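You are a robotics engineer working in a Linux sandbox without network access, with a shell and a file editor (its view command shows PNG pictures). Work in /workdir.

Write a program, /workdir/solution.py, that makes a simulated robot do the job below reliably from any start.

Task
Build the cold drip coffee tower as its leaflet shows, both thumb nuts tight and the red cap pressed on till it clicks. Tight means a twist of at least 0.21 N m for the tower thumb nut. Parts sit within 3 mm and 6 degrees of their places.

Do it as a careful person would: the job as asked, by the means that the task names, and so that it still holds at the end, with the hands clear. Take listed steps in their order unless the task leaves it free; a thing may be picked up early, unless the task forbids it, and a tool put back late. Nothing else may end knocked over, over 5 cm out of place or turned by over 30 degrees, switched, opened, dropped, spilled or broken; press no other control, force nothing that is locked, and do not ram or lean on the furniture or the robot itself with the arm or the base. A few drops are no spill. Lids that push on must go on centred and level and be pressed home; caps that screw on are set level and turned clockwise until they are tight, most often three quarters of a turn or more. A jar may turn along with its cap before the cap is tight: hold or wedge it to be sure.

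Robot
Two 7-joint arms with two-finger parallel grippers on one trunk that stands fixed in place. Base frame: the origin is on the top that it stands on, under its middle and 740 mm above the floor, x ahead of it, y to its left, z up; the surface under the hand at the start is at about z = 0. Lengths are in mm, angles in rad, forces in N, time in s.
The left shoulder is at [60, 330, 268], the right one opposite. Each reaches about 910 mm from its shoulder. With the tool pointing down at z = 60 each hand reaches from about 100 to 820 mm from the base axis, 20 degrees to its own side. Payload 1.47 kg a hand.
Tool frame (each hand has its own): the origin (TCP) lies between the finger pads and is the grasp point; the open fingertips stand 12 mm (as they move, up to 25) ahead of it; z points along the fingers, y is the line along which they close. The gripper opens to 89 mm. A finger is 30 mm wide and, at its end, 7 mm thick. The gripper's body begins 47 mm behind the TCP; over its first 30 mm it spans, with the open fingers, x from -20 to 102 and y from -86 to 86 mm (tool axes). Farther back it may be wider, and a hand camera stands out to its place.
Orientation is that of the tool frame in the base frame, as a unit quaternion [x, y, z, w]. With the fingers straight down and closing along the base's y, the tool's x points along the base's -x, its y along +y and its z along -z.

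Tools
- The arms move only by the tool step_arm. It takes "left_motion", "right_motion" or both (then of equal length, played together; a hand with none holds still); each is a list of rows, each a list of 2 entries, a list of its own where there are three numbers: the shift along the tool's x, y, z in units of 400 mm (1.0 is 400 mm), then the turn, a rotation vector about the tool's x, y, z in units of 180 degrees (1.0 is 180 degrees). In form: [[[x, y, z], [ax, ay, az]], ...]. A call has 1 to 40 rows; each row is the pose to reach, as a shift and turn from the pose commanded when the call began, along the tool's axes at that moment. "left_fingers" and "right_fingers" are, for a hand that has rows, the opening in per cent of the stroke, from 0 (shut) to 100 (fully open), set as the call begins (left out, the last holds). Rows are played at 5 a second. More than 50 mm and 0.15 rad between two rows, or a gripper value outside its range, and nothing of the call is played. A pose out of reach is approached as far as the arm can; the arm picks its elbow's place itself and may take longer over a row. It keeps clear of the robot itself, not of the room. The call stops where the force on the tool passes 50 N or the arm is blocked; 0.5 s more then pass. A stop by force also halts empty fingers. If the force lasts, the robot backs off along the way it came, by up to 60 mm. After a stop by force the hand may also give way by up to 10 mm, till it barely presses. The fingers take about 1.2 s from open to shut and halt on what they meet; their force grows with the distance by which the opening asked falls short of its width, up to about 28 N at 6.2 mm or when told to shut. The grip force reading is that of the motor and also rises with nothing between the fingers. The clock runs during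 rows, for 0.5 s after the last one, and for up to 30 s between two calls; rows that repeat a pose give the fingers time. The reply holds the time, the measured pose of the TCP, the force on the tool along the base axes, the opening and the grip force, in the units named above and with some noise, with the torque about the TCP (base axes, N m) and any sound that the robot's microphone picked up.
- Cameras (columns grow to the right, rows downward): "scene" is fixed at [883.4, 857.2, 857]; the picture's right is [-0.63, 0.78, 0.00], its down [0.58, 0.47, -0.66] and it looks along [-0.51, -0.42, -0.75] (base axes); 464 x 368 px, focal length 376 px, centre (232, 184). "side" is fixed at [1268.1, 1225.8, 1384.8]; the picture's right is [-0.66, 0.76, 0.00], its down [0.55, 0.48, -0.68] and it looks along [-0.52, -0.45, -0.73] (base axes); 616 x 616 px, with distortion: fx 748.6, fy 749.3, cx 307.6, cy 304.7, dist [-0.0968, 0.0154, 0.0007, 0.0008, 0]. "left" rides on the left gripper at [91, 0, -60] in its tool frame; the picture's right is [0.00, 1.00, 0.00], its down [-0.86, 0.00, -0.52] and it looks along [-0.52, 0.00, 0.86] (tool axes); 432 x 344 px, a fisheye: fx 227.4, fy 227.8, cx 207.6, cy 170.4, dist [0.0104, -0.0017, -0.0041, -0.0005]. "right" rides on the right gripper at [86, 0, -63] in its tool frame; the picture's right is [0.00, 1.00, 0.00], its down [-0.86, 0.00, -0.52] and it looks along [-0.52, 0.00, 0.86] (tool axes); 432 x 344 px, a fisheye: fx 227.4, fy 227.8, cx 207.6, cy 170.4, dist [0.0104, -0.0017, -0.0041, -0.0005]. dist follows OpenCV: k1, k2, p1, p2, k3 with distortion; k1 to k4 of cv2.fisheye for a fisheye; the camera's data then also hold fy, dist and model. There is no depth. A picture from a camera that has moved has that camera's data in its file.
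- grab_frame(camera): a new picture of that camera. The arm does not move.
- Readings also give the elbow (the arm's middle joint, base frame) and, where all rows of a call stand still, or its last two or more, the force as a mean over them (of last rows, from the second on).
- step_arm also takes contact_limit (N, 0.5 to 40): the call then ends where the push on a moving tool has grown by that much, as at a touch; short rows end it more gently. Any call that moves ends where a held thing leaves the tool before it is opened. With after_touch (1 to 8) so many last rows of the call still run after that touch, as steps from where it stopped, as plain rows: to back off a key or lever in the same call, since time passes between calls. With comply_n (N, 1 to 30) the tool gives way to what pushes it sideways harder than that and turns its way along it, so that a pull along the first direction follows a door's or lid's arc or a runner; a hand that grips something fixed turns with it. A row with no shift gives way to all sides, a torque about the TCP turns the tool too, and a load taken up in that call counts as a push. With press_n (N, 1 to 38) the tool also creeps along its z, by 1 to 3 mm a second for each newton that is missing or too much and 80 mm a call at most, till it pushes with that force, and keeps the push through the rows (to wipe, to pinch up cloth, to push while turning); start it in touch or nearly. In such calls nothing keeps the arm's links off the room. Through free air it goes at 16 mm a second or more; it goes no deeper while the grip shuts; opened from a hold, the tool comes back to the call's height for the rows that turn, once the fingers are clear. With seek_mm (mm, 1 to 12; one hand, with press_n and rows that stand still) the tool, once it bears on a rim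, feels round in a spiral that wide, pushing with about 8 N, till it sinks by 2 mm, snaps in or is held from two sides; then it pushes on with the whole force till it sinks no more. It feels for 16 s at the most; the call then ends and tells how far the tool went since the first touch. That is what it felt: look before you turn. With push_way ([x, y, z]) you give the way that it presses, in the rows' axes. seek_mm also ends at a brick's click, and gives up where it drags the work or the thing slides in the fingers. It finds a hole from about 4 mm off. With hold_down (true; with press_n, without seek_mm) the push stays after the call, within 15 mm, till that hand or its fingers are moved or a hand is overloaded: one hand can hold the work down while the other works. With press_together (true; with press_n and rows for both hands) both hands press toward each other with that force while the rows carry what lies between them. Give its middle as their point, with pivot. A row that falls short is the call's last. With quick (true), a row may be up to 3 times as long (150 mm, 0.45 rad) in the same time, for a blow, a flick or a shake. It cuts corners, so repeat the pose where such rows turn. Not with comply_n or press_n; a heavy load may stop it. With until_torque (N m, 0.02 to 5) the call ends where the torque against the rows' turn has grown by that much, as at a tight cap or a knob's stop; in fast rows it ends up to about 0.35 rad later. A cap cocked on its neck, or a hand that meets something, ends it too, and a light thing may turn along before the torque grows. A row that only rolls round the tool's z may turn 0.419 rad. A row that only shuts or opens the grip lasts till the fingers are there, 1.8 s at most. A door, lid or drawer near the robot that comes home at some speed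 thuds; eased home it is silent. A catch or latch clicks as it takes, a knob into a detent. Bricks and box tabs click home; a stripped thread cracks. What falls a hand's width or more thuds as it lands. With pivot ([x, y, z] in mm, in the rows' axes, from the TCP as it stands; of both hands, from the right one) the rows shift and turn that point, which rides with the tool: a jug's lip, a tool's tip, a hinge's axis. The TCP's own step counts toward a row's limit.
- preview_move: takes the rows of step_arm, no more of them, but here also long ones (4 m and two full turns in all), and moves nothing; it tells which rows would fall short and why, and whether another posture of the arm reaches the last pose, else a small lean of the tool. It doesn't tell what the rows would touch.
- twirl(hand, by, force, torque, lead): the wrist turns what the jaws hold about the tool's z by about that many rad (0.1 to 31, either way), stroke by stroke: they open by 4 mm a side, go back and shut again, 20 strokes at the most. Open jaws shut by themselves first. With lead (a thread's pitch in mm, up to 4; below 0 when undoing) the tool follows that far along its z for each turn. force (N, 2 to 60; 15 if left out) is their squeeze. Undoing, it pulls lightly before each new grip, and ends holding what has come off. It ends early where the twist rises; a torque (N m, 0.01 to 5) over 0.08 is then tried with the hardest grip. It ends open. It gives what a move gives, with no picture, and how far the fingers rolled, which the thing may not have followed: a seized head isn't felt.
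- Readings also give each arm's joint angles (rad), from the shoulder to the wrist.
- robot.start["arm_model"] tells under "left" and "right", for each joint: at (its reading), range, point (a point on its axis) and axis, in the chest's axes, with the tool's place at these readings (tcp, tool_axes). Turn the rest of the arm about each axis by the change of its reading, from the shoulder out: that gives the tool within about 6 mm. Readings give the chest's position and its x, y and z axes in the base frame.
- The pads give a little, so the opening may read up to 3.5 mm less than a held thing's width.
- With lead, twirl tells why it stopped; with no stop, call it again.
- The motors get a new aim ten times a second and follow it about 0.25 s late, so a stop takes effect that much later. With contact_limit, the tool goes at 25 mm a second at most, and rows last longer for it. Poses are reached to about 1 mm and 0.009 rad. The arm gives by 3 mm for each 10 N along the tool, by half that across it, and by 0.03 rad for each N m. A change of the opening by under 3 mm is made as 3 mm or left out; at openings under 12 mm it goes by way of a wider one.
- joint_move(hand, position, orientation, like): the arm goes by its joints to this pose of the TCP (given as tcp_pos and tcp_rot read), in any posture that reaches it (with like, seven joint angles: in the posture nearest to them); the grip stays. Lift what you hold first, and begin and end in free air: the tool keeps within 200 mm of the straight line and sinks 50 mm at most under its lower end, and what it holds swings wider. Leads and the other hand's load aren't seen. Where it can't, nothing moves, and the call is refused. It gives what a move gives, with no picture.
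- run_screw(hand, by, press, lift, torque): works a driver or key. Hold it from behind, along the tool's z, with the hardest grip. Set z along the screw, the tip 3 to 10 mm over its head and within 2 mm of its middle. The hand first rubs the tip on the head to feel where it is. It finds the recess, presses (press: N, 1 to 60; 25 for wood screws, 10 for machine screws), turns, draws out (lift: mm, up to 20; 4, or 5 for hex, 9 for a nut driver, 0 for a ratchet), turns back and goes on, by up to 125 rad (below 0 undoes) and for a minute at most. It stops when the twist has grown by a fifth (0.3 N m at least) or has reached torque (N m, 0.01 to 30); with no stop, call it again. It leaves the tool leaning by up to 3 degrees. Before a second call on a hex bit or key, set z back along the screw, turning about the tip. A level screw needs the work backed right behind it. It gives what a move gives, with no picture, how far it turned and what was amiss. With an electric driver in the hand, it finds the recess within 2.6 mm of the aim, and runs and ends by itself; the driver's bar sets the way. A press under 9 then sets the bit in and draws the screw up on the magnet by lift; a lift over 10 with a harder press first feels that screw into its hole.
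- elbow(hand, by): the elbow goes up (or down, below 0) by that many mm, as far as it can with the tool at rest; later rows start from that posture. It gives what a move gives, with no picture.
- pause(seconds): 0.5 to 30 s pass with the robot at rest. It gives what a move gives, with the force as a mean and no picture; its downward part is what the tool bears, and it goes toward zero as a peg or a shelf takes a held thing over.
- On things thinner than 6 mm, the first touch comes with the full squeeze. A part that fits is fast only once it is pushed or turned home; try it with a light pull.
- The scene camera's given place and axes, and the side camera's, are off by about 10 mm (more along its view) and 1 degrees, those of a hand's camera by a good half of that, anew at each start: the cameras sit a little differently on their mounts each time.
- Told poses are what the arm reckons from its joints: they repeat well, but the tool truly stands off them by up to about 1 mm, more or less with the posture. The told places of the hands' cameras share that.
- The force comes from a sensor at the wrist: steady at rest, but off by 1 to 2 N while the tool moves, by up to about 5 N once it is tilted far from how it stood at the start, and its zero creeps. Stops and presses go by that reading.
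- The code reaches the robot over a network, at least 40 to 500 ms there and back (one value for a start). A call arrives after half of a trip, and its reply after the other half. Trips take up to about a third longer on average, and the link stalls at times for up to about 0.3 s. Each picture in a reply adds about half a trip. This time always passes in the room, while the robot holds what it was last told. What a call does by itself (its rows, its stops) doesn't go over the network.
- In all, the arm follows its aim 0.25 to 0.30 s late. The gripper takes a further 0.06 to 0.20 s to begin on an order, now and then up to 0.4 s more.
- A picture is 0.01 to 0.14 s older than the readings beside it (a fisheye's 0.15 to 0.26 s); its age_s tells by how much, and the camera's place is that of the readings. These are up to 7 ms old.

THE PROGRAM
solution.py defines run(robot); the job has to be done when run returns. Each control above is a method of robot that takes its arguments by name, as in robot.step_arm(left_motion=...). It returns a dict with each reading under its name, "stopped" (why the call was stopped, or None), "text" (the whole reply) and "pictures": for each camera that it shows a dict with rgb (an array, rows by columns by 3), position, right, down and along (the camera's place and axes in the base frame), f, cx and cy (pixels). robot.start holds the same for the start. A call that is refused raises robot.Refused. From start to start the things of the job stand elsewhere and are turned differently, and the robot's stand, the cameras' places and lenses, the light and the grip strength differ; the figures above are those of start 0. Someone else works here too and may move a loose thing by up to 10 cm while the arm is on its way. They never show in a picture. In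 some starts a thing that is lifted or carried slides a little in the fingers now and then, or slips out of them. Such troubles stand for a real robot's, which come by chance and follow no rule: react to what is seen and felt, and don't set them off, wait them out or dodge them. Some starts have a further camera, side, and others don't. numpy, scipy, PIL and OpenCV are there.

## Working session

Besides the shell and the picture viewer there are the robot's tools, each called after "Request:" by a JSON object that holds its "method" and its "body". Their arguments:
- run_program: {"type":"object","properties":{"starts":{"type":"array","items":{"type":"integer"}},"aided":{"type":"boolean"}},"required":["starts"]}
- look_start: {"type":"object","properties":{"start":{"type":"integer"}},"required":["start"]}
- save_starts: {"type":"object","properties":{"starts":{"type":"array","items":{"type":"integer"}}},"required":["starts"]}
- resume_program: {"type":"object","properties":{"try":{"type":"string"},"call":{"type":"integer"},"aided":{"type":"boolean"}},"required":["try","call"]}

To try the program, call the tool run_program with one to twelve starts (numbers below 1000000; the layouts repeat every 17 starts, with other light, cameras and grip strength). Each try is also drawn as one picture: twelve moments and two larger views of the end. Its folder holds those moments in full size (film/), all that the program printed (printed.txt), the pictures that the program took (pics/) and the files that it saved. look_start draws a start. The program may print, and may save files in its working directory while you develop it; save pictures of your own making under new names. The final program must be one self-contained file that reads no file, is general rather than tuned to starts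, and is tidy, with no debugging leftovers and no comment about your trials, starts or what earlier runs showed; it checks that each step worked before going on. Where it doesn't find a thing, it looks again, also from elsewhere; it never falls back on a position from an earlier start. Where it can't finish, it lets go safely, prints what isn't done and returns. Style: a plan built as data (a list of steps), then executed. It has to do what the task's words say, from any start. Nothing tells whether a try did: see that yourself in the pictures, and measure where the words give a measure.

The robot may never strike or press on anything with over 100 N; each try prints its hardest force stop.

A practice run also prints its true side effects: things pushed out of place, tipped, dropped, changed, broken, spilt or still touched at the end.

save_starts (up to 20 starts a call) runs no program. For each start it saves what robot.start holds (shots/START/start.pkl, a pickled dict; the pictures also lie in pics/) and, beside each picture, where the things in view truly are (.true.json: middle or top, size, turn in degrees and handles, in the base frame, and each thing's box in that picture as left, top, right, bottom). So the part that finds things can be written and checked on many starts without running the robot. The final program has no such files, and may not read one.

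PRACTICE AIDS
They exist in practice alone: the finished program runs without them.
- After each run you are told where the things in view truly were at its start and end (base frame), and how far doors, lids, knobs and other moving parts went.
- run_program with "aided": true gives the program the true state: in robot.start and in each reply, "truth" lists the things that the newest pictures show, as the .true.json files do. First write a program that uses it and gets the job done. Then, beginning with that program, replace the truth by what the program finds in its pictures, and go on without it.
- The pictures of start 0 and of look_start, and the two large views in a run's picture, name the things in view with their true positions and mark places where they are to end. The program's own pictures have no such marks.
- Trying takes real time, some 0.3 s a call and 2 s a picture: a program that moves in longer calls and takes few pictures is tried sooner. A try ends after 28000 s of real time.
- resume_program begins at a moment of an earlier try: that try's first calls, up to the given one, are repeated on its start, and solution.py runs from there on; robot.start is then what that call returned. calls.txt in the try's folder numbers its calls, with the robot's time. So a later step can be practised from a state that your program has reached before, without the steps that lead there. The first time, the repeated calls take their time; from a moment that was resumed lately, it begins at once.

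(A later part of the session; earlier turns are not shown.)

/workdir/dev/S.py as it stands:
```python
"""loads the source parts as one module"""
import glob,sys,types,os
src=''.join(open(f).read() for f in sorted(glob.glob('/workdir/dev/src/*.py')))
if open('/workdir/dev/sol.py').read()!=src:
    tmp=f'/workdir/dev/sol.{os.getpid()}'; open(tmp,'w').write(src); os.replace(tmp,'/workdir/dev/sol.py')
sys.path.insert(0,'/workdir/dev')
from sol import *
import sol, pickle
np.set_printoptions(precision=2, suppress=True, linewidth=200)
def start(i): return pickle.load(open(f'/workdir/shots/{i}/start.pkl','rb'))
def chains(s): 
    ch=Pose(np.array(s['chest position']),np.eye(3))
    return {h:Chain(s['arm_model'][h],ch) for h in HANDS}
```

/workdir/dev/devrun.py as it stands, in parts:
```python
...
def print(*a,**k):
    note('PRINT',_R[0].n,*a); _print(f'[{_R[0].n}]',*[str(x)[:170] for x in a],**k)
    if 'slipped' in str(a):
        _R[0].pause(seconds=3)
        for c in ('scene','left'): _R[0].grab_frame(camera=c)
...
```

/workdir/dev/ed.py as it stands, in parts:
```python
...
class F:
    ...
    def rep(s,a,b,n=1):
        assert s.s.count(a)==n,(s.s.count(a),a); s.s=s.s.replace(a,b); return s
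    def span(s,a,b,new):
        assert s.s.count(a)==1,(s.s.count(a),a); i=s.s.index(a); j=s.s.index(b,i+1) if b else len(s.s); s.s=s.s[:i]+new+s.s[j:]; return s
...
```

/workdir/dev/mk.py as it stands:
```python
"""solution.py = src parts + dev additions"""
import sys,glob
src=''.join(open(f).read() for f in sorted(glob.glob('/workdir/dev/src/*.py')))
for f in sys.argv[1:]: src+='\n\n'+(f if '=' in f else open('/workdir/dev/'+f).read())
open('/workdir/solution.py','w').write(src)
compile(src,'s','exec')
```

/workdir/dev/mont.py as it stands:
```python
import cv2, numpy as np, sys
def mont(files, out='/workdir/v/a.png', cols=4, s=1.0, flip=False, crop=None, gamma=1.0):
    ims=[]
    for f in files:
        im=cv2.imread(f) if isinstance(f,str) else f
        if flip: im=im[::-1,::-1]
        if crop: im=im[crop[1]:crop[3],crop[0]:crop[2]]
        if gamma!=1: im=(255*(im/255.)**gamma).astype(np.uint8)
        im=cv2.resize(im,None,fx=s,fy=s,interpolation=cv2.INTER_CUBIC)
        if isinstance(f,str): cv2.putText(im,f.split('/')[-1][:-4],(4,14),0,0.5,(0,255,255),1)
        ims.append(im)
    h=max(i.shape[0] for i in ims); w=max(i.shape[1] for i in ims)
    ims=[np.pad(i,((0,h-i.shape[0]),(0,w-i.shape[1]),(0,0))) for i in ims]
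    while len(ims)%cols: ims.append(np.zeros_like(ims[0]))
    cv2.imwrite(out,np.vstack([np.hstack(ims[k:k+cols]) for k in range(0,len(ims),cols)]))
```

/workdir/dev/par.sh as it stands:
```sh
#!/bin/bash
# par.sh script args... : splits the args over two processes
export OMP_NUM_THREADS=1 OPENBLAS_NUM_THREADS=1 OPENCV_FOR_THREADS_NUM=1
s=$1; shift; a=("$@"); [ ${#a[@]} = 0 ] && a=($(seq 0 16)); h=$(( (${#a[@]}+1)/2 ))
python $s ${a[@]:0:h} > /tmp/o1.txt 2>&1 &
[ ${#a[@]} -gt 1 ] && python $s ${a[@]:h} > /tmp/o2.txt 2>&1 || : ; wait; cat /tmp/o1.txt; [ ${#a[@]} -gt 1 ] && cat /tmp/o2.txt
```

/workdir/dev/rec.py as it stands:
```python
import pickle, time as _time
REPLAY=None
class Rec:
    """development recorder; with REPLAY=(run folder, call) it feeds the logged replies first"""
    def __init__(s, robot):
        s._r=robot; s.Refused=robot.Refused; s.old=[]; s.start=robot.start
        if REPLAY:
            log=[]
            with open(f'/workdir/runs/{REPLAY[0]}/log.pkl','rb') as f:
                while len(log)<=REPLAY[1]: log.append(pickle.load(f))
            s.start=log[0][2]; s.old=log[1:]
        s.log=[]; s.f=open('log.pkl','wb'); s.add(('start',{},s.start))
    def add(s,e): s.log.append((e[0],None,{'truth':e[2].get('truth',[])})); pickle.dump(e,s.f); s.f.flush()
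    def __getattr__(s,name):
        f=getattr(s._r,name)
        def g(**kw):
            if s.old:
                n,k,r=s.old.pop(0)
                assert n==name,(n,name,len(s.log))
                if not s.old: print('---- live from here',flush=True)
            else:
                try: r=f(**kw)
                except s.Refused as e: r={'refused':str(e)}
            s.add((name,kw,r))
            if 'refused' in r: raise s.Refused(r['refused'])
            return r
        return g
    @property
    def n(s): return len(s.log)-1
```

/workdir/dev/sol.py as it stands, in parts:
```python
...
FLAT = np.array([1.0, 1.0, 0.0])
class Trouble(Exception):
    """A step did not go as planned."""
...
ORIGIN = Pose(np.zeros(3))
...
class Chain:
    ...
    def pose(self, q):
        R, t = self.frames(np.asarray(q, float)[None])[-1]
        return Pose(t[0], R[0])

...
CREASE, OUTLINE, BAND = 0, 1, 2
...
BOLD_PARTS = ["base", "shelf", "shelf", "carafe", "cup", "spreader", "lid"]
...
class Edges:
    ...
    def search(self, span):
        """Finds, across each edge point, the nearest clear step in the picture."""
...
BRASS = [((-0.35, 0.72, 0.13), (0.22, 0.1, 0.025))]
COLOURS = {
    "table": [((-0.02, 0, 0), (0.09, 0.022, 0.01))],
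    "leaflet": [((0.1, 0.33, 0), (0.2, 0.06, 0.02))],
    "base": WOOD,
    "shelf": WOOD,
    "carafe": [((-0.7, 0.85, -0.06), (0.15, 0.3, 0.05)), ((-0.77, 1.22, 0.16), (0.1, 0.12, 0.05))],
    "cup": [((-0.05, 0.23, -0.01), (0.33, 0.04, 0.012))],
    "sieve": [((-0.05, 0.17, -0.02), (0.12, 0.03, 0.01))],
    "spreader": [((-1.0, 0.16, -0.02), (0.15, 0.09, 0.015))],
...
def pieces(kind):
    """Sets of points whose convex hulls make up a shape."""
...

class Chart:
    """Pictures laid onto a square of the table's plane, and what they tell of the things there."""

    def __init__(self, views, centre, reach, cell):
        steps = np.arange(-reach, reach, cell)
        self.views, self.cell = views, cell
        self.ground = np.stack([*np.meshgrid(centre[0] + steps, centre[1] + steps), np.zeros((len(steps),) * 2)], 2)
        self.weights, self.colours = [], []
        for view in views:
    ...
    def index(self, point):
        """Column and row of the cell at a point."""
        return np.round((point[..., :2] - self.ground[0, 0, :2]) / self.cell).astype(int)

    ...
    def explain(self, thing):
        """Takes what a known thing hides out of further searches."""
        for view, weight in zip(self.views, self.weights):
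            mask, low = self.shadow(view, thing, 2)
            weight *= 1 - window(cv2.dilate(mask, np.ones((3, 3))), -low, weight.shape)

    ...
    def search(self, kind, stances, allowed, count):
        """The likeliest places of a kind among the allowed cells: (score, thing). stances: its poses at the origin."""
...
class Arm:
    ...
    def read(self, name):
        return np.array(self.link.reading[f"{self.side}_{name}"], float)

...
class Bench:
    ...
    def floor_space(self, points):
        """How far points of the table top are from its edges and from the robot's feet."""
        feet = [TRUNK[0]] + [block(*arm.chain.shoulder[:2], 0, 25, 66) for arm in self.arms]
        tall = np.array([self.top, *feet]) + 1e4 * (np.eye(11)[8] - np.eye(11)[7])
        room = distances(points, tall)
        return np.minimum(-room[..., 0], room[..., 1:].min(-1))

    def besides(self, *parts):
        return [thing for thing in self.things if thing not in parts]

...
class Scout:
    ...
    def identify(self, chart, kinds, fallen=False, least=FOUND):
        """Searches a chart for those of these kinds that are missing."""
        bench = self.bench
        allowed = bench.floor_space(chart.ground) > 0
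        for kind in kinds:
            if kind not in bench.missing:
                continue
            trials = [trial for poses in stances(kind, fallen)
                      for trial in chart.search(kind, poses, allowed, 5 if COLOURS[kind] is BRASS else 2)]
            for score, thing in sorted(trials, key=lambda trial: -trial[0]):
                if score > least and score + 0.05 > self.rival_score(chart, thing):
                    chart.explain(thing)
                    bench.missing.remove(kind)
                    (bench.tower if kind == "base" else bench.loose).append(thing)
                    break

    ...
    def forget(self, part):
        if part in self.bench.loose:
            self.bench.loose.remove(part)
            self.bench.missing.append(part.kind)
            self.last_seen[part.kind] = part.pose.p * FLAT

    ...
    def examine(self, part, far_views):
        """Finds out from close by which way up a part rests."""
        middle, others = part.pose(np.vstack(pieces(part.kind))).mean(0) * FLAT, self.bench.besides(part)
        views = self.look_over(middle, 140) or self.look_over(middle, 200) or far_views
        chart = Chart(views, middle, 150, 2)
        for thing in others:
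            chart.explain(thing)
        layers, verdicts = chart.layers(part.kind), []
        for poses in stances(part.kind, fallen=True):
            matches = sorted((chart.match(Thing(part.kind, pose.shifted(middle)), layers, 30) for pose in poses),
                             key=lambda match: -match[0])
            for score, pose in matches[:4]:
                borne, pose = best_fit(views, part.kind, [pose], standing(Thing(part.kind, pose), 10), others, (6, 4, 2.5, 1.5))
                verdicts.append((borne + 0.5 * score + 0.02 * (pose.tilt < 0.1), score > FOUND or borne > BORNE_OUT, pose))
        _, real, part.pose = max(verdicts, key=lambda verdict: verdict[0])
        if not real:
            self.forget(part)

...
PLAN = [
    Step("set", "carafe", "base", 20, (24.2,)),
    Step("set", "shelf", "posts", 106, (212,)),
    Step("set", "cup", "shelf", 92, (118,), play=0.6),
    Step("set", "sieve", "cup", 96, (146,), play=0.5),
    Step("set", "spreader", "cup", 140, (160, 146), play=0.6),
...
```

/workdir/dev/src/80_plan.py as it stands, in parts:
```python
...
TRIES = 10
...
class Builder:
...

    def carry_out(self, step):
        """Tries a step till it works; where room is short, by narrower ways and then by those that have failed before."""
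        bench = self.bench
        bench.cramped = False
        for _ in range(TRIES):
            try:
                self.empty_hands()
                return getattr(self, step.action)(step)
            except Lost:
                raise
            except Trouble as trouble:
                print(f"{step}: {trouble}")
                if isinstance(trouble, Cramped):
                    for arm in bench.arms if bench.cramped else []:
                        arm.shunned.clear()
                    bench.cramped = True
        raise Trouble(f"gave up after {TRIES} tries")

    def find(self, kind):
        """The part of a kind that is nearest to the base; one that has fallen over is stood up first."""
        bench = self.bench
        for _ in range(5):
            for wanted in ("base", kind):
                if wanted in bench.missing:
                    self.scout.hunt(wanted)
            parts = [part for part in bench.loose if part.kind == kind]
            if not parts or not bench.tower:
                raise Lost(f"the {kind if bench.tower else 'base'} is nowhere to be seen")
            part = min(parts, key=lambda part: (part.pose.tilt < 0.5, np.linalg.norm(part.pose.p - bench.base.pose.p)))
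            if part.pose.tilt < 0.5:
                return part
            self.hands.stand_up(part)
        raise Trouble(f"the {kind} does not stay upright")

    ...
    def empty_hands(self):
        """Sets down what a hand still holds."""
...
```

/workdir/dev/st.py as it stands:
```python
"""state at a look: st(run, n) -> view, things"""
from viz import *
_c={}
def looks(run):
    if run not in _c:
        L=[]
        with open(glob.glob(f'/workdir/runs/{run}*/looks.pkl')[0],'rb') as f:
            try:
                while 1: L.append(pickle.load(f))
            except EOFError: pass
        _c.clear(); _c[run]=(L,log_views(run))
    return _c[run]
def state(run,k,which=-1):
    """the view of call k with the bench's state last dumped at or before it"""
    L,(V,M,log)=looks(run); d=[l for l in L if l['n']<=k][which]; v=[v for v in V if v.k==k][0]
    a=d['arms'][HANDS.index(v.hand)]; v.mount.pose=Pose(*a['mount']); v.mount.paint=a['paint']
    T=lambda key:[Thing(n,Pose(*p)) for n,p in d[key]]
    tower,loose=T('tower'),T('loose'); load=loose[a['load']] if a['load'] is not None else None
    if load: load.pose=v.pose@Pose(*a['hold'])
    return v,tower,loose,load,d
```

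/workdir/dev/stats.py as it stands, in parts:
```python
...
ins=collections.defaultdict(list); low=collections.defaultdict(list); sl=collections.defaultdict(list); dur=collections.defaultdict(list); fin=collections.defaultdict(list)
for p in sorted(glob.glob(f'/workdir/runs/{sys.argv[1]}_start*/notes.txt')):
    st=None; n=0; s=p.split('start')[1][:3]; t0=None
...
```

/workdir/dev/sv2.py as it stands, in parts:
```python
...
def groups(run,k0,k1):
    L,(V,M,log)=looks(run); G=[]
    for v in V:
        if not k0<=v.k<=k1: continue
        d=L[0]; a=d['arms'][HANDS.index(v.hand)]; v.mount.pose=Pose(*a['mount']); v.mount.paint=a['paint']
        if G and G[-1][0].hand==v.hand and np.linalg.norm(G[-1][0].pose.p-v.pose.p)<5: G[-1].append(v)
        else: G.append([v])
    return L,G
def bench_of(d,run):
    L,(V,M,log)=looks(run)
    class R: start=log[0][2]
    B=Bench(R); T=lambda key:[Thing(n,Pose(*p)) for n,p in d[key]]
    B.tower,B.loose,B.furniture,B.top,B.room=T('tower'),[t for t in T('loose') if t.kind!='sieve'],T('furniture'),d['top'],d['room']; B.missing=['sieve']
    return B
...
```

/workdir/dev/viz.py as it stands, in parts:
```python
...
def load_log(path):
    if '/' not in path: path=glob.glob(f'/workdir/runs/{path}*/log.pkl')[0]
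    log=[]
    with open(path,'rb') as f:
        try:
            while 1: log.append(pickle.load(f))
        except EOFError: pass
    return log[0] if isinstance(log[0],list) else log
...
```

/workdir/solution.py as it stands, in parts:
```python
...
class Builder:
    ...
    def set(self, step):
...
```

```bash
cd /workdir/dev && cat > sv4.py <<'E'
from sv2 import *
NEW=[((-0.05, 0.17, -0.02), (0.12, 0.03, 0.01)),((-0.45,0,0),(0.1,0.03,0.012))]; OLD=NEW[:1]
for path in sorted(glob.glob('/workdir/runs/0[23][0189]_start*/looks.pkl')):
    run=path.split('/')[-2]
    if run[:3] not in sys.argv[1:]: continue
    try: L,G=groups(run,0,9999)
    except Exception as e: print(run,e); continue
    d=L[0]; B=bench_of(d,run); V=[v for g in G for v in g if v.k<=d['n']]; V2=[v for g in G for v in g]
    true=[np.array(t['centre'],float) for v in V2 for t in v.truth if 'sieve' in t['name']][0]
    ch=Chart(V,B.top[:2],770,3.5)
    for t in B.tower+B.furniture+[t for t in B.loose if t.kind in BOLD_PARTS+['jar']]: ch.explain(t)
    al=B.floor_space(ch.ground)>0; out=[]
    for C in (OLD,NEW):
        COLOURS['sieve']=C; tr=ch.search('sieve',[ORIGIN],al,6); ok=[np.linalg.norm((t.pose.p-true)[:2])<15 for s,t in tr]
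        out.append(f"rank {ok.index(True) if any(ok) else None} {max([s for (s,t),o in zip(tr,ok) if o],default=-1):.2f}/{max([s for (s,t),o in zip(tr,ok) if not o],default=-1):.2f} err {min(np.linalg.norm((t.pose.p-true)[:2]) for s,t in tr):.1f}")
    print(run,' || '.join(out),flush=True)
E
./par.sh sv4.py 029 031 030 028
```

```text
029_start187 rank 0 0.73/0.22 err 1.6 || rank 0 0.78/0.23 err 1.6
029_start188 rank 0 0.84/0.22 err 2.5 || rank 0 0.86/0.24 err 2.5
029_start189 rank 0 0.75/0.08 err 2.2 || rank 0 0.75/0.16 err 2.2
029_start191 rank 0 0.85/0.16 err 1.4 || rank 0 0.88/0.12 err 1.4
029_start192 rank 0 0.86/0.18 err 2.0 || rank 0 0.88/0.20 err 2.0
029_start193 rank 0 0.81/0.22 err 1.1 || rank 0 0.85/0.22 err 1.1
029_start194 rank 0 0.81/0.11 err 2.5 || rank 0 0.84/0.21 err 2.5
029_start195 rank 0 0.85/0.17 err 1.1 || rank 0 0.89/0.23 err 1.1
029_start197 rank 0 0.69/0.31 err 2.3 || rank 0 0.75/0.30 err 1.7
029_start200 rank 0 0.84/0.24 err 1.3 || rank 0 0.87/0.22 err 1.3
029_start201 rank 0 0.75/0.18 err 1.2 || rank 0 0.78/0.18 err 1.2
031_start206 rank 0 0.76/0.14 err 2.5 || rank 0 0.77/0.11 err 2.5
031_start207 rank 0 0.70/0.18 err 2.5 || rank 0 0.75/0.18 err 2.1
031_start231 rank 0 0.76/0.09 err 2.8 || rank 0 0.81/0.08 err 2.8
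031_start233 rank 0 0.88/0.14 err 1.5 || rank 0 0.89/0.13 err 1.5
031_start235 rank 0 0.83/0.37 err 0.7 || rank 0 0.87/0.32 err 0.7
031_start238 rank 0 0.72/0.09 err 2.4 || rank 0 0.75/0.08 err 2.4
031_start240 rank 0 0.73/0.09 err 2.1 || rank 0 0.73/0.04 err 2.1
031_start242 rank 0 0.85/0.11 err 1.4 || rank 0 0.88/0.12 err 1.4
031_start245 rank 0 0.80/0.28 err 0.8 || rank 0 0.83/0.27 err 0.8
031_start247 rank 0 0.81/0.19 err 0.7 || rank 0 0.84/0.23 err 0.7
028_start171 rank 0 0.85/0.22 err 1.8 || rank 0 0.88/0.27 err 1.8
028_start173 rank 0 0.72/0.20 err 0.6 || rank 0 0.78/0.20 err 0.6
028_start174 rank 0 0.88/0.26 err 1.1 || rank 0 0.90/0.25 err 1.1
028_start175 rank 0 0.88/0.23 err 1.5 || rank 0 0.89/0.27 err 1.5
028_start176 rank 0 0.83/0.26 err 2.5 || rank 0 0.86/0.22 err 2.5
028_start179 rank 0 0.76/0.17 err 1.6 || rank 0 0.81/0.23 err 1.6
028_start181 rank 0 0.83/0.23 err 1.1 || rank 0 0.87/0.24 err 1.1
028_start182 rank 0 0.75/0.37 err 2.0 || rank 0 0.78/0.37 err 2.0
028_start185 rank 0 0.78/0.20 err 2.1 || rank 0 0.82/0.35 err 2.1
028_start186 rank 0 0.79/0.30 err 1.1 || rank 0 0.81/0.17 err 1.1
030_start206 rank 0 0.77/0.12 err 2.5 || rank 0 0.78/0.05 err 2.5
030_start207 rank 0 0.73/0.11 err 0.5 || rank 0 0.79/0.20 err 0.5
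030_start211 rank 0 0.81/0.11 err 2.5 || rank 0 0.85/0.11 err 2.5
030_start213 rank 0 0.78/0.24 err 2.8 || rank 0 0.83/0.19 err 2.5
030_start215 rank 0 0.84/0.22 err 1.6 || rank 0 0.88/0.10 err 1.6
030_start216 rank 0 0.83/0.22 err 1.0 || rank 0 0.85/0.20 err 1.0
030_start217 rank 0 0.83/0.13 err 1.6 || rank 0 0.87/0.12 err 1.6
030_start219 rank 0 0.83/0.16 err 1.6 || rank 0 0.87/0.19 err 1.6
030_start220 rank 0 0.79/0.10 err 0.5 || rank 0 0.84/0.22 err 0.5
030_start228 rank 0 0.83/0.29 err 1.4 || rank 0 0.85/0.26 err 1.4
```

```bash
cd /workdir/dev && cat ed.py && python - <<'E'
from ed import F
with F('35_find') as f:
    f.rep('''    "sieve": [((-0.05, 0.17, -0.02), (0.12, 0.03, 0.01))],''','''    "sieve": [((-0.05, 0.17, -0.02), (0.12, 0.03, 0.01)), MIRRORED_TABLE],''')
    f.rep('''COLOURS = {''','''MIRRORED_TABLE = ((-0.45, 0, 0), (0.1, 0.03, 0.012))
COLOURS = {''')
    f.rep('''class Chart:''','''def spot_under(thing):
    return thing.pose(np.vstack(pieces(thing.kind))).mean(0) * FLAT


class Chart:''')
with F('55_bench') as f:
    f.rep('''    def besides(self''','''    def bears(self, thing):
        return self.floor_space(spot_under(thing)) > 5

    def besides(self''')
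with F('60_scout') as f:
    f.rep('''if score > least and score + 0.05''','''if score > least and bench.bears(thing) and score + 0.05''')
    f.rep('''part.pose(np.vstack(pieces(part.kind))).mean(0) * FLAT, self''','''spot_under(part), self''')
    f.rep('''        if not real:''','''        if not real or not self.bench.bears(part):''')
with F('80_plan') as f:
    f.span('''    def carry_out(self, step):''','''    def find(self, kind):''','''    def carry_out(self, step):
        """Tries a step till it works."""
        self.bench.cramped = False
        for _ in range(TRIES):
            try:
                self.empty_hands()
                return getattr(self, step.action)(step)
            except Lost:
                raise
            except Trouble as trouble:
                print(f"{step}: {trouble}")
                if isinstance(trouble, Cramped):
                    self.make_do(step.kind)
        raise Trouble(f"gave up after {TRIES} tries")

    def make_do(self, kind):
        """Allows narrower ways; if these do not help, also those that have failed before, and has the part sought anew."""
        bench = self.bench
        if bench.cramped:
            for arm in bench.arms:
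                arm.shunned.clear()
            for part in bench.besides(*(arm.load for arm in bench.arms)):
                if part.kind == kind:
                    self.scout.forget(part)
        bench.cramped = True

''')
    f.rep('''    except Trouble as trouble:
        print(f"Stopped: {trouble}.")''','''    except Exception as trouble:
        print(f"Stopped: {trouble}.")''')
E
grep -n "def find" src/80_plan.py; sed -n 40,80p src/80_plan.py; python sv2.py; timeout 400 ./par.sh fake3.py 4 1003
```

```text
"""tiny edit helpers"""
class F:
    def __init__(s,name): s.p=f'/workdir/dev/src/{name}.py'; s.s=open(s.p).read()
    def rep(s,a,b,n=1):
        assert s.s.count(a)==n,(s.s.count(a),a); s.s=s.s.replace(a,b); return s
    def span(s,a,b,new):
        assert s.s.count(a)==1,(s.s.count(a),a); i=s.s.index(a); j=s.s.index(b,i+1) if b else len(s.s); s.s=s.s[:i]+new+s.s[j:]; return s
    def __enter__(s): return s
    def __exit__(s,t,*a):
        if t is None: open(s.p,'w').write(s.s)
74:    def find(self, kind):
class Builder:
    """Carries out the steps of the plan."""

    def __init__(self, robot):
        self.bench = Bench(robot)
        self.scout = Scout(self.bench)
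        self.hands = Hands(self.bench, self.scout)

    def carry_out(self, step):
        """Tries a step till it works."""
        self.bench.cramped = False
        for _ in range(TRIES):
            try:
                self.empty_hands()
                return getattr(self, step.action)(step)
            except Lost:
                raise
            except Trouble as trouble:
                print(f"{step}: {trouble}")
                if isinstance(trouble, Cramped):
                    self.make_do(step.kind)
        raise Trouble(f"gave up after {TRIES} tries")

    def make_do(self, kind):
        """Allows narrower ways; if these do not help, also those that have failed before, and has the part sought anew."""
        bench = self.bench
        if bench.cramped:
            for arm in bench.arms:
                arm.shunned.clear()
            for part in bench.besides(*(arm.load for arm in bench.arms)):
                if part.kind == kind:
                    self.scout.forget(part)
        bench.cramped = True

    def find(self, kind):
        """The part of a kind that is nearest to the base; one that has fallen over is stood up first."""
        bench = self.bench
        for _ in range(5):
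            for wanted in ("base", kind):
                if wanted in bench.missing:
                    self.scout.hunt(wanted)
206 55mm 0.67/0.39
207 72mm 0.48/0.28 | 109mm 0.65/0.33 | 124mm 0.63/0.33 | 321mm 0.64/0.29
231 58mm 0.61/0.12 | 64mm 0.64/0.10 | 475mm -1.00/0.27 | 417mm -1.00/0.43
233 58mm 0.66/-1.00 | 176mm 0.58/0.20 | 217mm 0.63/0.33 | 425mm -1.00/0.36 | 425mm -1.00/0.40 | 455mm -1.00/0.16 | 730mm -1.00/0.36 | 690mm -1.00/0.06 | 791mm -1.00/0.22 | 57mm 0.67/-1.00
245 63mm 0.57/0.00 | 49mm 0.66/0.26 | 300mm 0.64/0.12
247 58mm 0.66/-1.00 | 147mm 0.71/0.27 | 203mm 0.62/-1.00
ok 4 [262. 292.] | 755s odd 0 cpu 40
ok 1003 [437. 317.] | 614s odd 0 cpu 27
```

```bash
cd /workdir/dev && python - <<'E'
from viz import *
for path in sorted(glob.glob('/workdir/runs/031_start*/log.pkl')):
    log=load_log(path); notes=open(path.replace('log.pkl','notes.txt')).read().split('\n')
    steps=[(int(l.split()[1]),l) for l in notes if l.startswith('==')]+[(len(log),'')]
    out=[]
    for (a,l),(b,_) in zip(steps,steps[1:]):
        if 'tighten' in l:
            M=[(max(r['left_moment'][2],r['right_moment'][2]),k) for k,(n,kw,r) in enumerate(log[a:b],a) if 'left_moment' in r]
            out.append(f"{max(M)[0]:.2f}")
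        if 'press' in l:
            out.append('F %.0f'%max([max(r['left_contact_force'][2],r['right_contact_force'][2]) for n,kw,r in log[a:b+1] if 'left_moment' in r]))
    heard=[(k,r['heard']) for k,(n,kw,r) in enumerate(log) if r.get('heard')]
    print(path.split('/')[-2],out,heard)
log=load_log('031_start231')
for k in (39,41,76): print(k,[t['centre'] for t in log[k][2]['truth'] if 'carafe' in t['name']])
E
```

```text
031_start206 ['0.32', '0.30', 'F 27'] [(713, 'snap')]
031_start207 ['0.33', '0.32', 'F 24'] [(622, 'snap')]
031_start231 ['0.34', '0.35', 'F 26'] [(602, 'snap')]
031_start233 ['0.29', '0.31', 'F 12'] [(615, 'snap')]
031_start235 ['0.42', '0.29', 'F 17'] [(560, 'snap')]
031_start238 ['0.33', '0.32', 'F 24'] [(535, 'snap')]
031_start240 ['0.30', '0.29', 'F 24'] [(590, 'snap')]
031_start242 ['0.34', '0.33', 'F 15'] [(600, 'snap')]
031_start245 ['0.38', '0.31', 'F 26'] [(578, 'snap')]
031_start247 ['0.29', '0.31', 'F 24'] [(599, 'snap')]
39 [[319.0, -176.0, 33.0]]
41 [[237.0, -127.0, 33.0]]
76 [[237.0, -127.0, 33.0]]
```

```bash
cd /workdir && python dev/mk.py rec.py devrun.py "KINDS=['sieve','cup','sleeve','sieve']" probe_fall.py
```

```text
(no output)
```

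Request:
{"method": "run_program", "body": {"starts": [231,233,207], "aided": true}}

```text
start 231: the program ran to its end; ended at 713 s after 381 calls; force stops 0; side effects: none; picture: runs/033_start231/film.png
truly, at the start (base frame, mm): drip tower base middle [195.0, 2.0, 106.0], turned 174.0 degrees; amber carafe middle [319.0, -176.0, 33.0], turned -22.0 degrees; tower shelf middle [-49.0, -188.0, 6.0], turned 44.0 degrees; white filter cup middle [357.0, -84.0, 27.0], turned 5.0 degrees; stemmed sieve middle [241.0, -383.0, 32.0], turned 81.0 degrees; black drip spreader middle [394.0, -309.0, 8.0], turned 79.0 degrees; brass post sleeve middle [371.0, 96.0, 33.0], turned -48.0 degrees; brass post sleeve middle [322.0, 339.0, 33.0], turned 74.0 degrees; tower shelf middle [168.0, 255.0, 6.0], turned 90.0 degrees; clear water jar middle [296.0, 180.0, 34.0], turned -146.0 degrees; drip valve middle [348.0, -2.0, 44.0], turned -144.0 degrees; wooden jar lid middle [213.0, 438.0, 8.0], turned -172.0 degrees; tower thumb nut middle [179.0, -101.0, 8.0], turned 164.0 degrees; tower thumb nut middle [422.0, 210.0, 8.0], turned 112.0 degrees; red valve cap middle [356.0, 423.0, 8.0], turned 171.0 degrees
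truly, at the end (base frame, mm): drip tower base middle [195.0, 2.0, 106.0], turned 174.0 degrees; amber carafe middle [319.0, -176.0, 33.0], turned -22.0 degrees; tower shelf middle [-49.0, -188.0, 6.0], turned 44.0 degrees; white filter cup middle [350.0, -449.0, 27.0], turned -48.0 degrees; stemmed sieve middle [300.0, -551.0, 32.0], turned 11.0 degrees; black drip spreader middle [394.0, -309.0, 8.0], turned 79.0 degrees; brass post sleeve middle [349.0, 99.0, 33.0], turned -143.0 degrees; brass post sleeve middle [322.0, 339.0, 33.0], turned 74.0 degrees; tower shelf middle [168.0, 255.0, 6.0], turned 90.0 degrees; clear water jar middle [296.0, 180.0, 34.0], turned -146.0 degrees; drip valve middle [348.0, -2.0, 44.0], turned -144.0 degrees; wooden jar lid middle [213.0, 438.0, 8.0], turned -172.0 degrees; tower thumb nut middle [179.0, -101.0, 8.0], turned 164.0 degrees; tower thumb nut middle [422.0, 210.0, 8.0], turned 112.0 degrees; red valve cap middle [356.0, 423.0, 8.0], turned 171.0 degrees

start 233: the program ran to its end; ended at 604 s after 311 calls; force stops 0; side effects: none; picture: runs/033_start233/film.png
truly, at the start (base frame, mm): drip tower base middle [240.0, 285.0, 106.0], turned 84.0 degrees; amber carafe middle [230.0, -101.0, 33.0], turned 85.0 degrees; tower shelf middle [68.0, 153.0, 6.0], turned 88.0 degrees; white filter cup middle [172.0, -8.0, 27.0], turned -19.0 degrees; stemmed sieve middle [398.0, 4.0, 32.0], turned 164.0 degrees; black drip spreader middle [271.0, -187.0, 8.0], turned 96.0 degrees; brass post sleeve middle [214.0, 58.0, 33.0], turned 67.0 degrees; brass post sleeve middle [90.0, 462.0, 33.0], turned -138.0 degrees; tower shelf middle [181.0, 625.0, 6.0], turned -110.0 degrees; clear water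 jar middle [363.0, 282.0, 34.0], turned -82.0 degrees; drip valve middle [440.0, 389.0, 44.0], turned 152.0 degrees; wooden jar lid middle [215.0, 460.0, 8.0], turned -94.0 degrees; tower thumb nut middle [210.0, 118.0, 8.0], turned 165.0 degrees; tower thumb nut middle [397.0, 596.0, 8.0], turned 118.0 degrees; red valve cap middle [391.0, 454.0, 8.0], turned -97.0 degrees; cold drip tower leaflet middle [-146.0, 489.0, 133.0], turned 79.0 degrees
truly, at the end (base frame, mm): drip tower base middle [240.0, 285.0, 106.0], turned 84.0 degrees; amber carafe middle [230.0, -101.0, 33.0], turned 85.0 degrees; tower shelf middle [68.0, 153.0, 6.0], turned 88.0 degrees; white filter cup middle [317.0, -14.0, 27.0], turned -146.0 degrees; stemmed sieve middle [350.0, 101.0, 32.0], turned -106.0 degrees; black drip spreader middle [271.0, -187.0, 8.0], turned 96.0 degrees; brass post sleeve middle [200.0, -1.0, 33.0], turned 127.0 degrees; brass post sleeve middle [90.0, 462.0, 33.0], turned -138.0 degrees; tower shelf middle [181.0, 625.0, 6.0], turned -110.0 degrees; clear water jar middle [363.0, 282.0, 34.0], turned -82.0 degrees; drip valve middle [440.0, 389.0, 44.0], turned 152.0 degrees; wooden jar lid middle [215.0, 460.0, 8.0], turned -94.0 degrees; tower thumb nut middle [210.0, 118.0, 8.0], turned 165.0 degrees; tower thumb nut middle [397.0, 596.0, 8.0], turned 118.0 degrees; red valve cap middle [391.0, 454.0, 8.0], turned -97.0 degrees

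start 207: the program ran to its end; ended at 791 s after 434 calls; force stops 0; side effects: none; picture: runs/033_start207/film.png
truly, at the start (base frame, mm): drip tower base middle [274.0, 326.0, 106.0], turned -76.0 degrees; amber carafe middle [255.0, 32.0, 33.0], turned -116.0 degrees; tower shelf middle [128.0, 131.0, 6.0], turned -178.0 degrees; white filter cup middle [101.0, -48.0, 27.0], turned -142.0 degrees; stemmed sieve middle [190.0, -66.0, 32.0], turned -8.0 degrees; black drip spreader middle [407.0, -37.0, 8.0], turned 167.0 degrees; brass post sleeve middle [338.0, -109.0, 33.0], turned 160.0 degrees; brass post sleeve middle [403.0, 138.0, 33.0], turned 127.0 degrees; tower shelf middle [512.0, 213.0, 6.0], turned 60.0 degrees; clear water jar middle [705.0, 365.0, 34.0], turned -87.0 degrees; drip valve middle [771.0, 407.0, 44.0], turned 118.0 degrees; wooden jar lid middle [669.0, 574.0, 8.0], turned -128.0 degrees; tower thumb nut middle [432.0, 50.0, 8.0], turned -110.0 degrees; tower thumb nut middle [472.0, 424.0, 8.0], turned 31.0 degrees; red valve cap middle [583.0, 137.0, 8.0], turned -73.0 degrees; cold drip tower leaflet middle [421.0, 658.0, 133.0], turned 44.0 degrees
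truly, at the end (base frame, mm): drip tower base middle [274.0, 326.0, 106.0], turned -76.0 degrees; amber carafe middle [255.0, 32.0, 33.0], turned -116.0 degrees; tower shelf middle [128.0, 131.0, 6.0], turned -178.0 degrees; white filter cup middle [100.0, -150.0, 27.0], turned -101.0 degrees; stemmed sieve middle [199.0, -101.0, 32.0], turned -85.0 degrees; black drip spreader middle [407.0, -37.0, 8.0], turned 167.0 degrees; brass post sleeve middle [338.0, -109.0, 33.0], turned 160.0 degrees; brass post sleeve middle [350.0, 150.0, 33.0], turned 158.0 degrees; tower shelf middle [512.0, 213.0, 6.0], turned 60.0 degrees; clear water jar middle [705.0, 365.0, 34.0], turned -87.0 degrees; drip valve middle [771.0, 407.0, 44.0], turned 118.0 degrees; wooden jar lid middle [669.0, 574.0, 8.0], turned -128.0 degrees; tower thumb nut middle [432.0, 50.0, 8.0], turned -110.0 degrees; tower thumb nut middle [472.0, 424.0, 8.0], turned 31.0 degrees; red valve cap middle [583.0, 137.0, 8.0], turned -73.0 degrees; cold drip tower leaflet middle [421.0, 658.0, 133.0], turned 44.0 degrees
```

```bash
cd /workdir; for s in 231 233 207; do echo "#### $s"; grep -v "confirm\|sight_load\|carry" runs/033_start$s/notes.txt | cut -c1-170; done | head -90
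```

```text
#### 231
== 33 71.6 sieve False
  laid 49
   70 examine sieve far [ 318.5 -493.    19.6] 103.13240312354819 near [ 320.3 -491.9   19.6] 103 dir 31 True true [([324.0, -486.0, 13.0], -116.0, 103)]
   111 examine sieve far [ 350.  -550.    31.8] 0.0 near [ 350.7 -550.7   31.7] 0 dir -30 True true [([350.0, -550.0, 32.0], 56.0, 0)]
  STOOD 111 [ 350.7 -550.7   31.7] [([350.0, -550.0, 32.0], 56.0, 0)]
== 111 212.7 cup False
  laid 133
   157 examine cup far [ 351.2 -441.6   29.1] 79.0681757280536 near [ 350.1 -439.3   28.4] 79 dir 44 True true [([349.0, -439.0, 29.0], -55.0, 78)]
   198 examine cup far [ 350.  -450.    27.2] 0.0 near [ 351.1 -449.3   27.4] 0 dir 89 True true [([350.0, -449.0, 27.0], -48.0, 0)]
  STOOD 198 [ 351.1 -449.3   27.4] [([350.0, -449.0, 27.0], -48.0, 0)]
== 198 380.8 sleeve False
  laid 224
   244 examine sleeve far [345.9 111.8  10.9] 90.0 near [347.1 112.6  10.5] 90 dir 19 True true [([347.0, 112.0, 10.0], 109.0, 90), ([322.0, 339.0, 33.0], 74.0, 0)]
   286 examine sleeve far [350.  100.   33.2] 0.0 near [349.1  99.4  33. ] 0 dir -91 True true [([349.0, 99.0, 33.0], -143.0, 0), ([322.0, 339.0, 33.0], 74.0, 0)]
  STOOD 286 [349.1  99.4  33. ] [([349.0, 99.0, 33.0], -143.0, 0), ([322.0, 339.0, 33.0], 74.0, 0)]
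== 286 536.5 sieve False
  laid 309
   331 examine sieve far [ 329.5 -569.2   19.6] 103.13240312354819 near [ 332.  -569.3   19.5] 103 dir -116 True true [([326.0, -572.0, 13.0], 169.0, 103)]
   374 examine sieve far [ 300.  -553.3   31.8] 0.0 near [ 300.3 -551.8   31.8] 0 dir 50 True true [([300.0, -551.0, 32.0], 11.0, 0)]
  STOOD 374 [ 300.3 -551.8   31.8] [([300.0, -551.0, 32.0], 11.0, 0)]
#### 233
== 32 74.2 sieve False
  LAY FAILED Slip('the sieve slipped out of the fingers')
== 50 106.4 cup False
  laid 67
   88 examine cup far [316.8 -16.   29.1] 79.0681757280536 near [318.5 -16.3  28.9] 79 dir 21 True true [([318.0, -16.0, 29.0], -109.0, 78)]
   97 examine sieve far [363.   43.4  31.8] 0.0 near [363.   42.8  31.7] 0 dir 24 True true [([363.0, 43.0, 32.0], -104.0, 0)]
  TROUBLE 108 the cup slipped out of the fingers
   134 examine cup far [317.6 -13.5  27.2] 0.0 near [317.  -14.4  27.2] 0 dir 123 True true [([317.0, -14.0, 27.0], -146.0, 0)]
  STOOD 134 [317.  -14.4  27.2] [([317.0, -14.0, 27.0], -146.0, 0)]
== 134 259.6 sleeve False
  laid 149
   179 examine sleeve far [199.6   1.6  10.9] 90.0 near [199.6   1.6  10.3] 90 dir 122 True true [([199.0, 2.0, 10.0], 32.0, 90), ([90.0, 462.0, 33.0], -138.0, 0)]
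   231 examine sleeve far [200.    0.   33.2] 0.0 near [199.8  -1.2  33.3] 0 dir 75 True true [([200.0, -1.0, 33.0], 127.0, 0), ([90.0, 462.0, 33.0], -138.0, 0)]
  STOOD 231 [ 89.9 461.8  33.2] [([200.0, -1.0, 33.0], 127.0, 0), ([90.0, 462.0, 33.0], -138.0, 0)]
== 231 451.3 sieve False
  laid 246
   266 examine sieve far [371.5 103.7  19.6] 103.13240312354819 near [372.  105.4  19.3] 103 dir 31 True true [([376.0, 112.0, 13.0], 137.0, 103)]
   306 examine sieve far [350.  100.   31.8] 0.0 near [350.8 100.6  31.8] 0 dir -168 True true [([350.0, 101.0, 32.0], -106.0, 0)]
  STOOD 306 [350.8 100.6  31.8] [([350.0, 101.0, 32.0], -106.0, 0)]
#### 207
== 33 72.5 sieve False
  laid 51
   87 examine sieve far [204.6 -91.1  31.8] 0.0 near [217.4 -88.8  20.1] 103 dir 31 True true [([222.0, -84.0, 13.0], 101.0, 103)]
   142 examine sieve far [ 200.  -150.    31.8] 0.0 near [ 199.6 -150.1   31.7] 0 dir 87 True true [([199.0, -150.0, 32.0], -62.0, 0)]
  STOOD 142 [ 199.6 -150.1   31.7] [([199.0, -150.0, 32.0], -62.0, 0)]
== 142 266.4 cup False
  laid 160
   188 examine cup far [ 110.3 -153.8   29.1] 79.0681757280536 near [ 109.7 -155.2   28.6] 79 dir 15 True true [([109.0, -154.0, 29.0], 97.0, 78)]
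   240 examine cup far [ 100.  -150.    27.2] 0.0 near [  99.9 -150.7   27.3] 0 dir 61 True true [([100.0, -150.0, 27.0], -101.0, 0)]
  STOOD 240 [  99.9 -150.7   27.3] [([100.0, -150.0, 27.0], -101.0, 0)]
== 240 456.2 sleeve False
  laid 261
   281 examine sleeve far [345.9 139.4  10.9] 90.0 near [346.2 139.9  10.5] 90 dir -85 True true [([338.0, -109.0, 33.0], 160.0, 0), ([346.0, 140.0, 10.0], 6.0, 90)]
   335 examine sleeve far [350.  150.   33.2] 0.0 near [349.9 150.7  33. ] 0 dir -43 True true [([338.0, -109.0, 33.0], 160.0, 0), ([350.0, 150.0, 33.0], 158.0, 0)]
  STOOD 335 [349.9 150.7  33. ] [([338.0, -109.0, 33.0], 160.0, 0), ([350.0, 150.0, 33.0], 158.0, 0)]
== 335 619.3 sieve False
  laid 355
   390 examine sieve far [207.5 -94.2  31.8] 0.0 near [220.6 -91.1  19.4] 103 dir 31 True true [([225.0, -86.0, 13.0], 124.0, 103)]
   430 examine sieve far [ 200.  -100.    31.8] 0.0 near [ 198.9 -101.2   31.7] 0 dir 159 True true [([199.0, -101.0, 32.0], -85.0, 0)]
  STOOD 430 [ 198.9 -101.2   31.7] [([199.0, -101.0, 32.0], -85.0, 0)]
```

```bash
cd /workdir && python dev/mk.py && cp -r dev/src dev/old/src_033 && python - <<'E'
import ast,re,collections
s=open('solution.py').read(); t=ast.parse(s)
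words=collections.Counter(re.findall(r'[A-Za-z_]\w*',re.sub(r'""".*?"""|#.*','',s,flags=re.S if False else 0)))
defs=[]
for n in ast.walk(t):
    if isinstance(n,(ast.FunctionDef,ast.ClassDef)): defs.append(n.name)
    if isinstance(n,(ast.Import,ast.ImportFrom)): defs+=[a.asname or a.name for a in n.names]
for n in t.body:
    if isinstance(n,ast.Assign): defs+=[x.id for tg in n.targets for x in ast.walk(tg) if isinstance(x,ast.Name)]
print('unused top/defs:',[d for d in set(defs) if words[d]<2])
# attributes stored but never loaded
st={n.attr for n in ast.walk(t) if isinstance(n,ast.Attribute) and isinstance(n.ctx,ast.Store)}; ld={n.attr for n in ast.walk(t) if isinstance(n,ast.Attribute) and isinstance(n.ctx,ast.Load)}
print('attrs never read:',st-ld)
for f in ast.walk(t):
    if isinstance(f,ast.FunctionDef):
        S={n.id for n in ast.walk(f) if isinstance(n,ast.Name) and isinstance(n.ctx,ast.Store)}|{a.arg for a in f.args.args}
        L={n.id for n in ast.walk(f) if isinstance(n,ast.Name) and isinstance(n.ctx,ast.Load)}
        u=S-L-{'_','self'}
        if u: print('unused local',f.name,u)
print('longest lines',sorted((len(l),k+1) for k,l in enumerate(s.split('\n')))[-6:], sum(len(l)>130 for l in s.split('\n')))
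print([l.strip() for l in s.split('\n') if re.search(r'open\(|pickle|truth|debug|TODO|trial run|start \d',l)])
print(re.findall(r'\n\n\n\n+',s), [k+1 for k,(a,b) in enumerate(zip(s.split('\n'),s.split('\n')[1:])) if b.startswith('# ----') and a])
E
grep -n "copy\.\|print(" solution.py; grep -n -B3 -A2 "^# ----" solution.py | head -90
```

```text
unused top/defs: ['__call__', '__matmul__', '__post_init__', 'copy', '__add__', 'CREASE', '__str__']
attrs never read: set()
longest lines [(131, 1824), (132, 1032), (132, 1763), (133, 2236), (135, 1356), (135, 2156)] 8
[]
[] [886, 1629]
2096:                print(f"{step}: {trouble}")
2135:            print(f"{step}: {slip}")
2240:                print(f"While clearing the hands: {trouble}")
2251:        print(f"Stopped: {trouble}.")
2253:    print("Not done: " + "; ".join(map(str, left)) if left else "The tower is built.")
36-    """A part is nowhere on the table."""
37-
38-
39:# ---------------------------------------------------------------- geometry
40-
41-def unit(v):
--
125-    return spin(UP, yaw) @ np.diag([1.0, -1.0, -1.0]) @ spin(heading(np.pi / 2), pitch)
126-
127-
128:# ---------------------------------------------------------------- the robot's shape
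129-
130-WIDEST = 88.8
--
289-        return np.reshape(out, (-1, 7))
290-
291-
292:# ---------------------------------------------------------------- the parts' shapes
293-
294-POST = 70.0
--
465-    return points[keep], along[keep], number[keep], sort[keep]
466-
467-
468:# ---------------------------------------------------------------- pictures and edge fitting
469-
470-@dataclass(eq=False)
--
696-            adjust(edges, spreads | {mount: MOUNT_SPREAD}, homes, cut)
697-
698-
699:# ---------------------------------------------------------------- finding things on the table
700-
701-# Lightness, warmth and greenness (logarithms, against the table top nearby): their means and their spreads.
--
884-        return [[ORIGIN]]
885-    sideways = [resting(kind, SIDE_TILTS[kind], yaw) for yaw in np.arange(36) * np.pi / 18]
886-    return [[ORIGIN], sideways] + [[resting(kind, np.pi, 0)]] * (kind in FLAT_PARTS)
887:# ---------------------------------------------------------------- free space and paths
888-
889-FAR = 60.0
--
1048-        return way
1049-
1050-
1051:# ---------------------------------------------------------------- the arms
1052-
1053-class Link:
--
1208-        return View(picture, self.mount, self.tool, self.opening)
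1209-
1210-
1211:# ---------------------------------------------------------------- the bench: where things are and how a hand gets there
1212-
1213-LOOSE_TOP = 92.0
--
1435-        return None
1436-
1437-
1438:# ---------------------------------------------------------------- looking for the parts
1439-
1440-SURVEY_SPOTS = {"right": (400, -200), "left": (400, 380)}
--
1627-                part.pose = upright(*pose(seat.p), pose.yaw + seat.yaw)
1628-        if np.linalg.norm(bench.base.pose.p - before.p) > 15:
1629-            raise Trouble("the tower has moved")
1630:# ---------------------------------------------------------------- handling the parts
1631-
1632-@dataclass(frozen=True)
--
2036-        return False
2037-
2038-
2039:# ---------------------------------------------------------------- the job
2040-
2041-@dataclass(frozen=True)
```

```bash
cd /workdir/dev && python - <<'E'
from ed import F
with F('00_head') as f:
    f.rep('import copy\n','')
    f.rep('''two-armed robot.

Lengths''','''two-armed robot.

The hand cameras survey the table, and models of the parts are fitted to the pictures. The steps of PLAN (near the end
of the file) are then carried out one by one; each is checked by sight, force or sound, and tried again if it fails.

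Lengths''')
with F('30_see') as f:
    f.rep('''        self.weights = (merit[best, each] > 0) * middle ** 2 / (middle ** 2 + 0.08 ** 2) * np.where(self.sorts, 1, 0.5)''','''        self.weights = (merit[best, each] > 0) * middle ** 2 / (middle ** 2 + 0.08 ** 2) * self.worth''')
    f.rep('''sum(np.where(e.sorts, 1, 0.5).sum() for e in edges)''','''sum(e.worth.sum() for e in edges)''')
    f.rep('''    def pixels(self, shift=0.0):''','''    @property
    def worth(self):
        return np.where(self.sorts == CREASE, 0.5, 1)

    def pixels(self, shift=0.0):''')
for n in ('35_find','60_scout'):
    with F(n) as f: f.s=f.s.rstrip('\n')+'\n\n\n'
E
python mk.py; awk 'length>128 {print FILENAME": "FNR": "$0}' src/*.py
```

```text
src/35_find.py: 71:         found += [rings[:, k:k + 2].reshape(-1, 3) for k in range(12)] if kind == "shelf" and not x else [np.vstack(rings[1::2])]
src/35_find.py: 101:         return [cv2.merge([(own - table) * weight / (own + table + ANY_COLOUR), own * weight / (own + table + ANY_COLOUR), weight])
src/40_space.py: 146:         detours = [start + DICE.uniform(0.2, 0.8) * (goal - start) + DICE.normal(size=7) * size for size in np.linspace(0.2, 1, 60)]
src/50_arm.py: 140:             return self.glide_through(stepped([self.aim] + [self.chain.pose(each) for each in np.linspace(self.q, q, 7)[1:]], 35))
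src/55_bench.py: 146:         numbers = [k for k, gap in enumerate(hand_gaps(goals, bare, level(0))) if gap > 1 and len(chain.solve(goals[k].raised(30))[0])]
src/55_bench.py: 150:         for number, dz in zip(numbers, headroom([goals[k] for k in numbers], laden, self.clutter([arm.load]) + level(LOOSE_TOP))):
src/60_scout.py: 89:         return max((chart.match(Thing(kind, upright(*thing.pose.p[:2])), chart.layers(kind), 10)[0] for kind in rivals), default=0)
src/70_build.py: 134:         costs = np.add.outer([way.cost + 0.03 * np.abs(way.top - arm.q) @ JOINT_COST for way in starts], [way.cost for way in ends])
src/70_build.py: 195:             pickers = list(itertools.islice(self.choices(part, part.pose, options + passing_grasps(part.kind), ROOM_TO_TAKE), few))
src/70_build.py: 282:         arm.glide(goal.raised(-min(hand_gaps([goal], finger_balls(arm.opening), level(0))[0] - 1, 5)), step=1.5, contact_limit=4)
src/80_plan.py: 118:         return min((part for part in self.bench.tower if part.kind == step.kind), key=lambda part: np.linalg.norm(part.pose.p - place))
src/80_plan.py: 198:         for move in (self.empty_hands, self.hands.unload, *(functools.partial(self.bench.make_way, arm) for arm in self.bench.arms)):
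```

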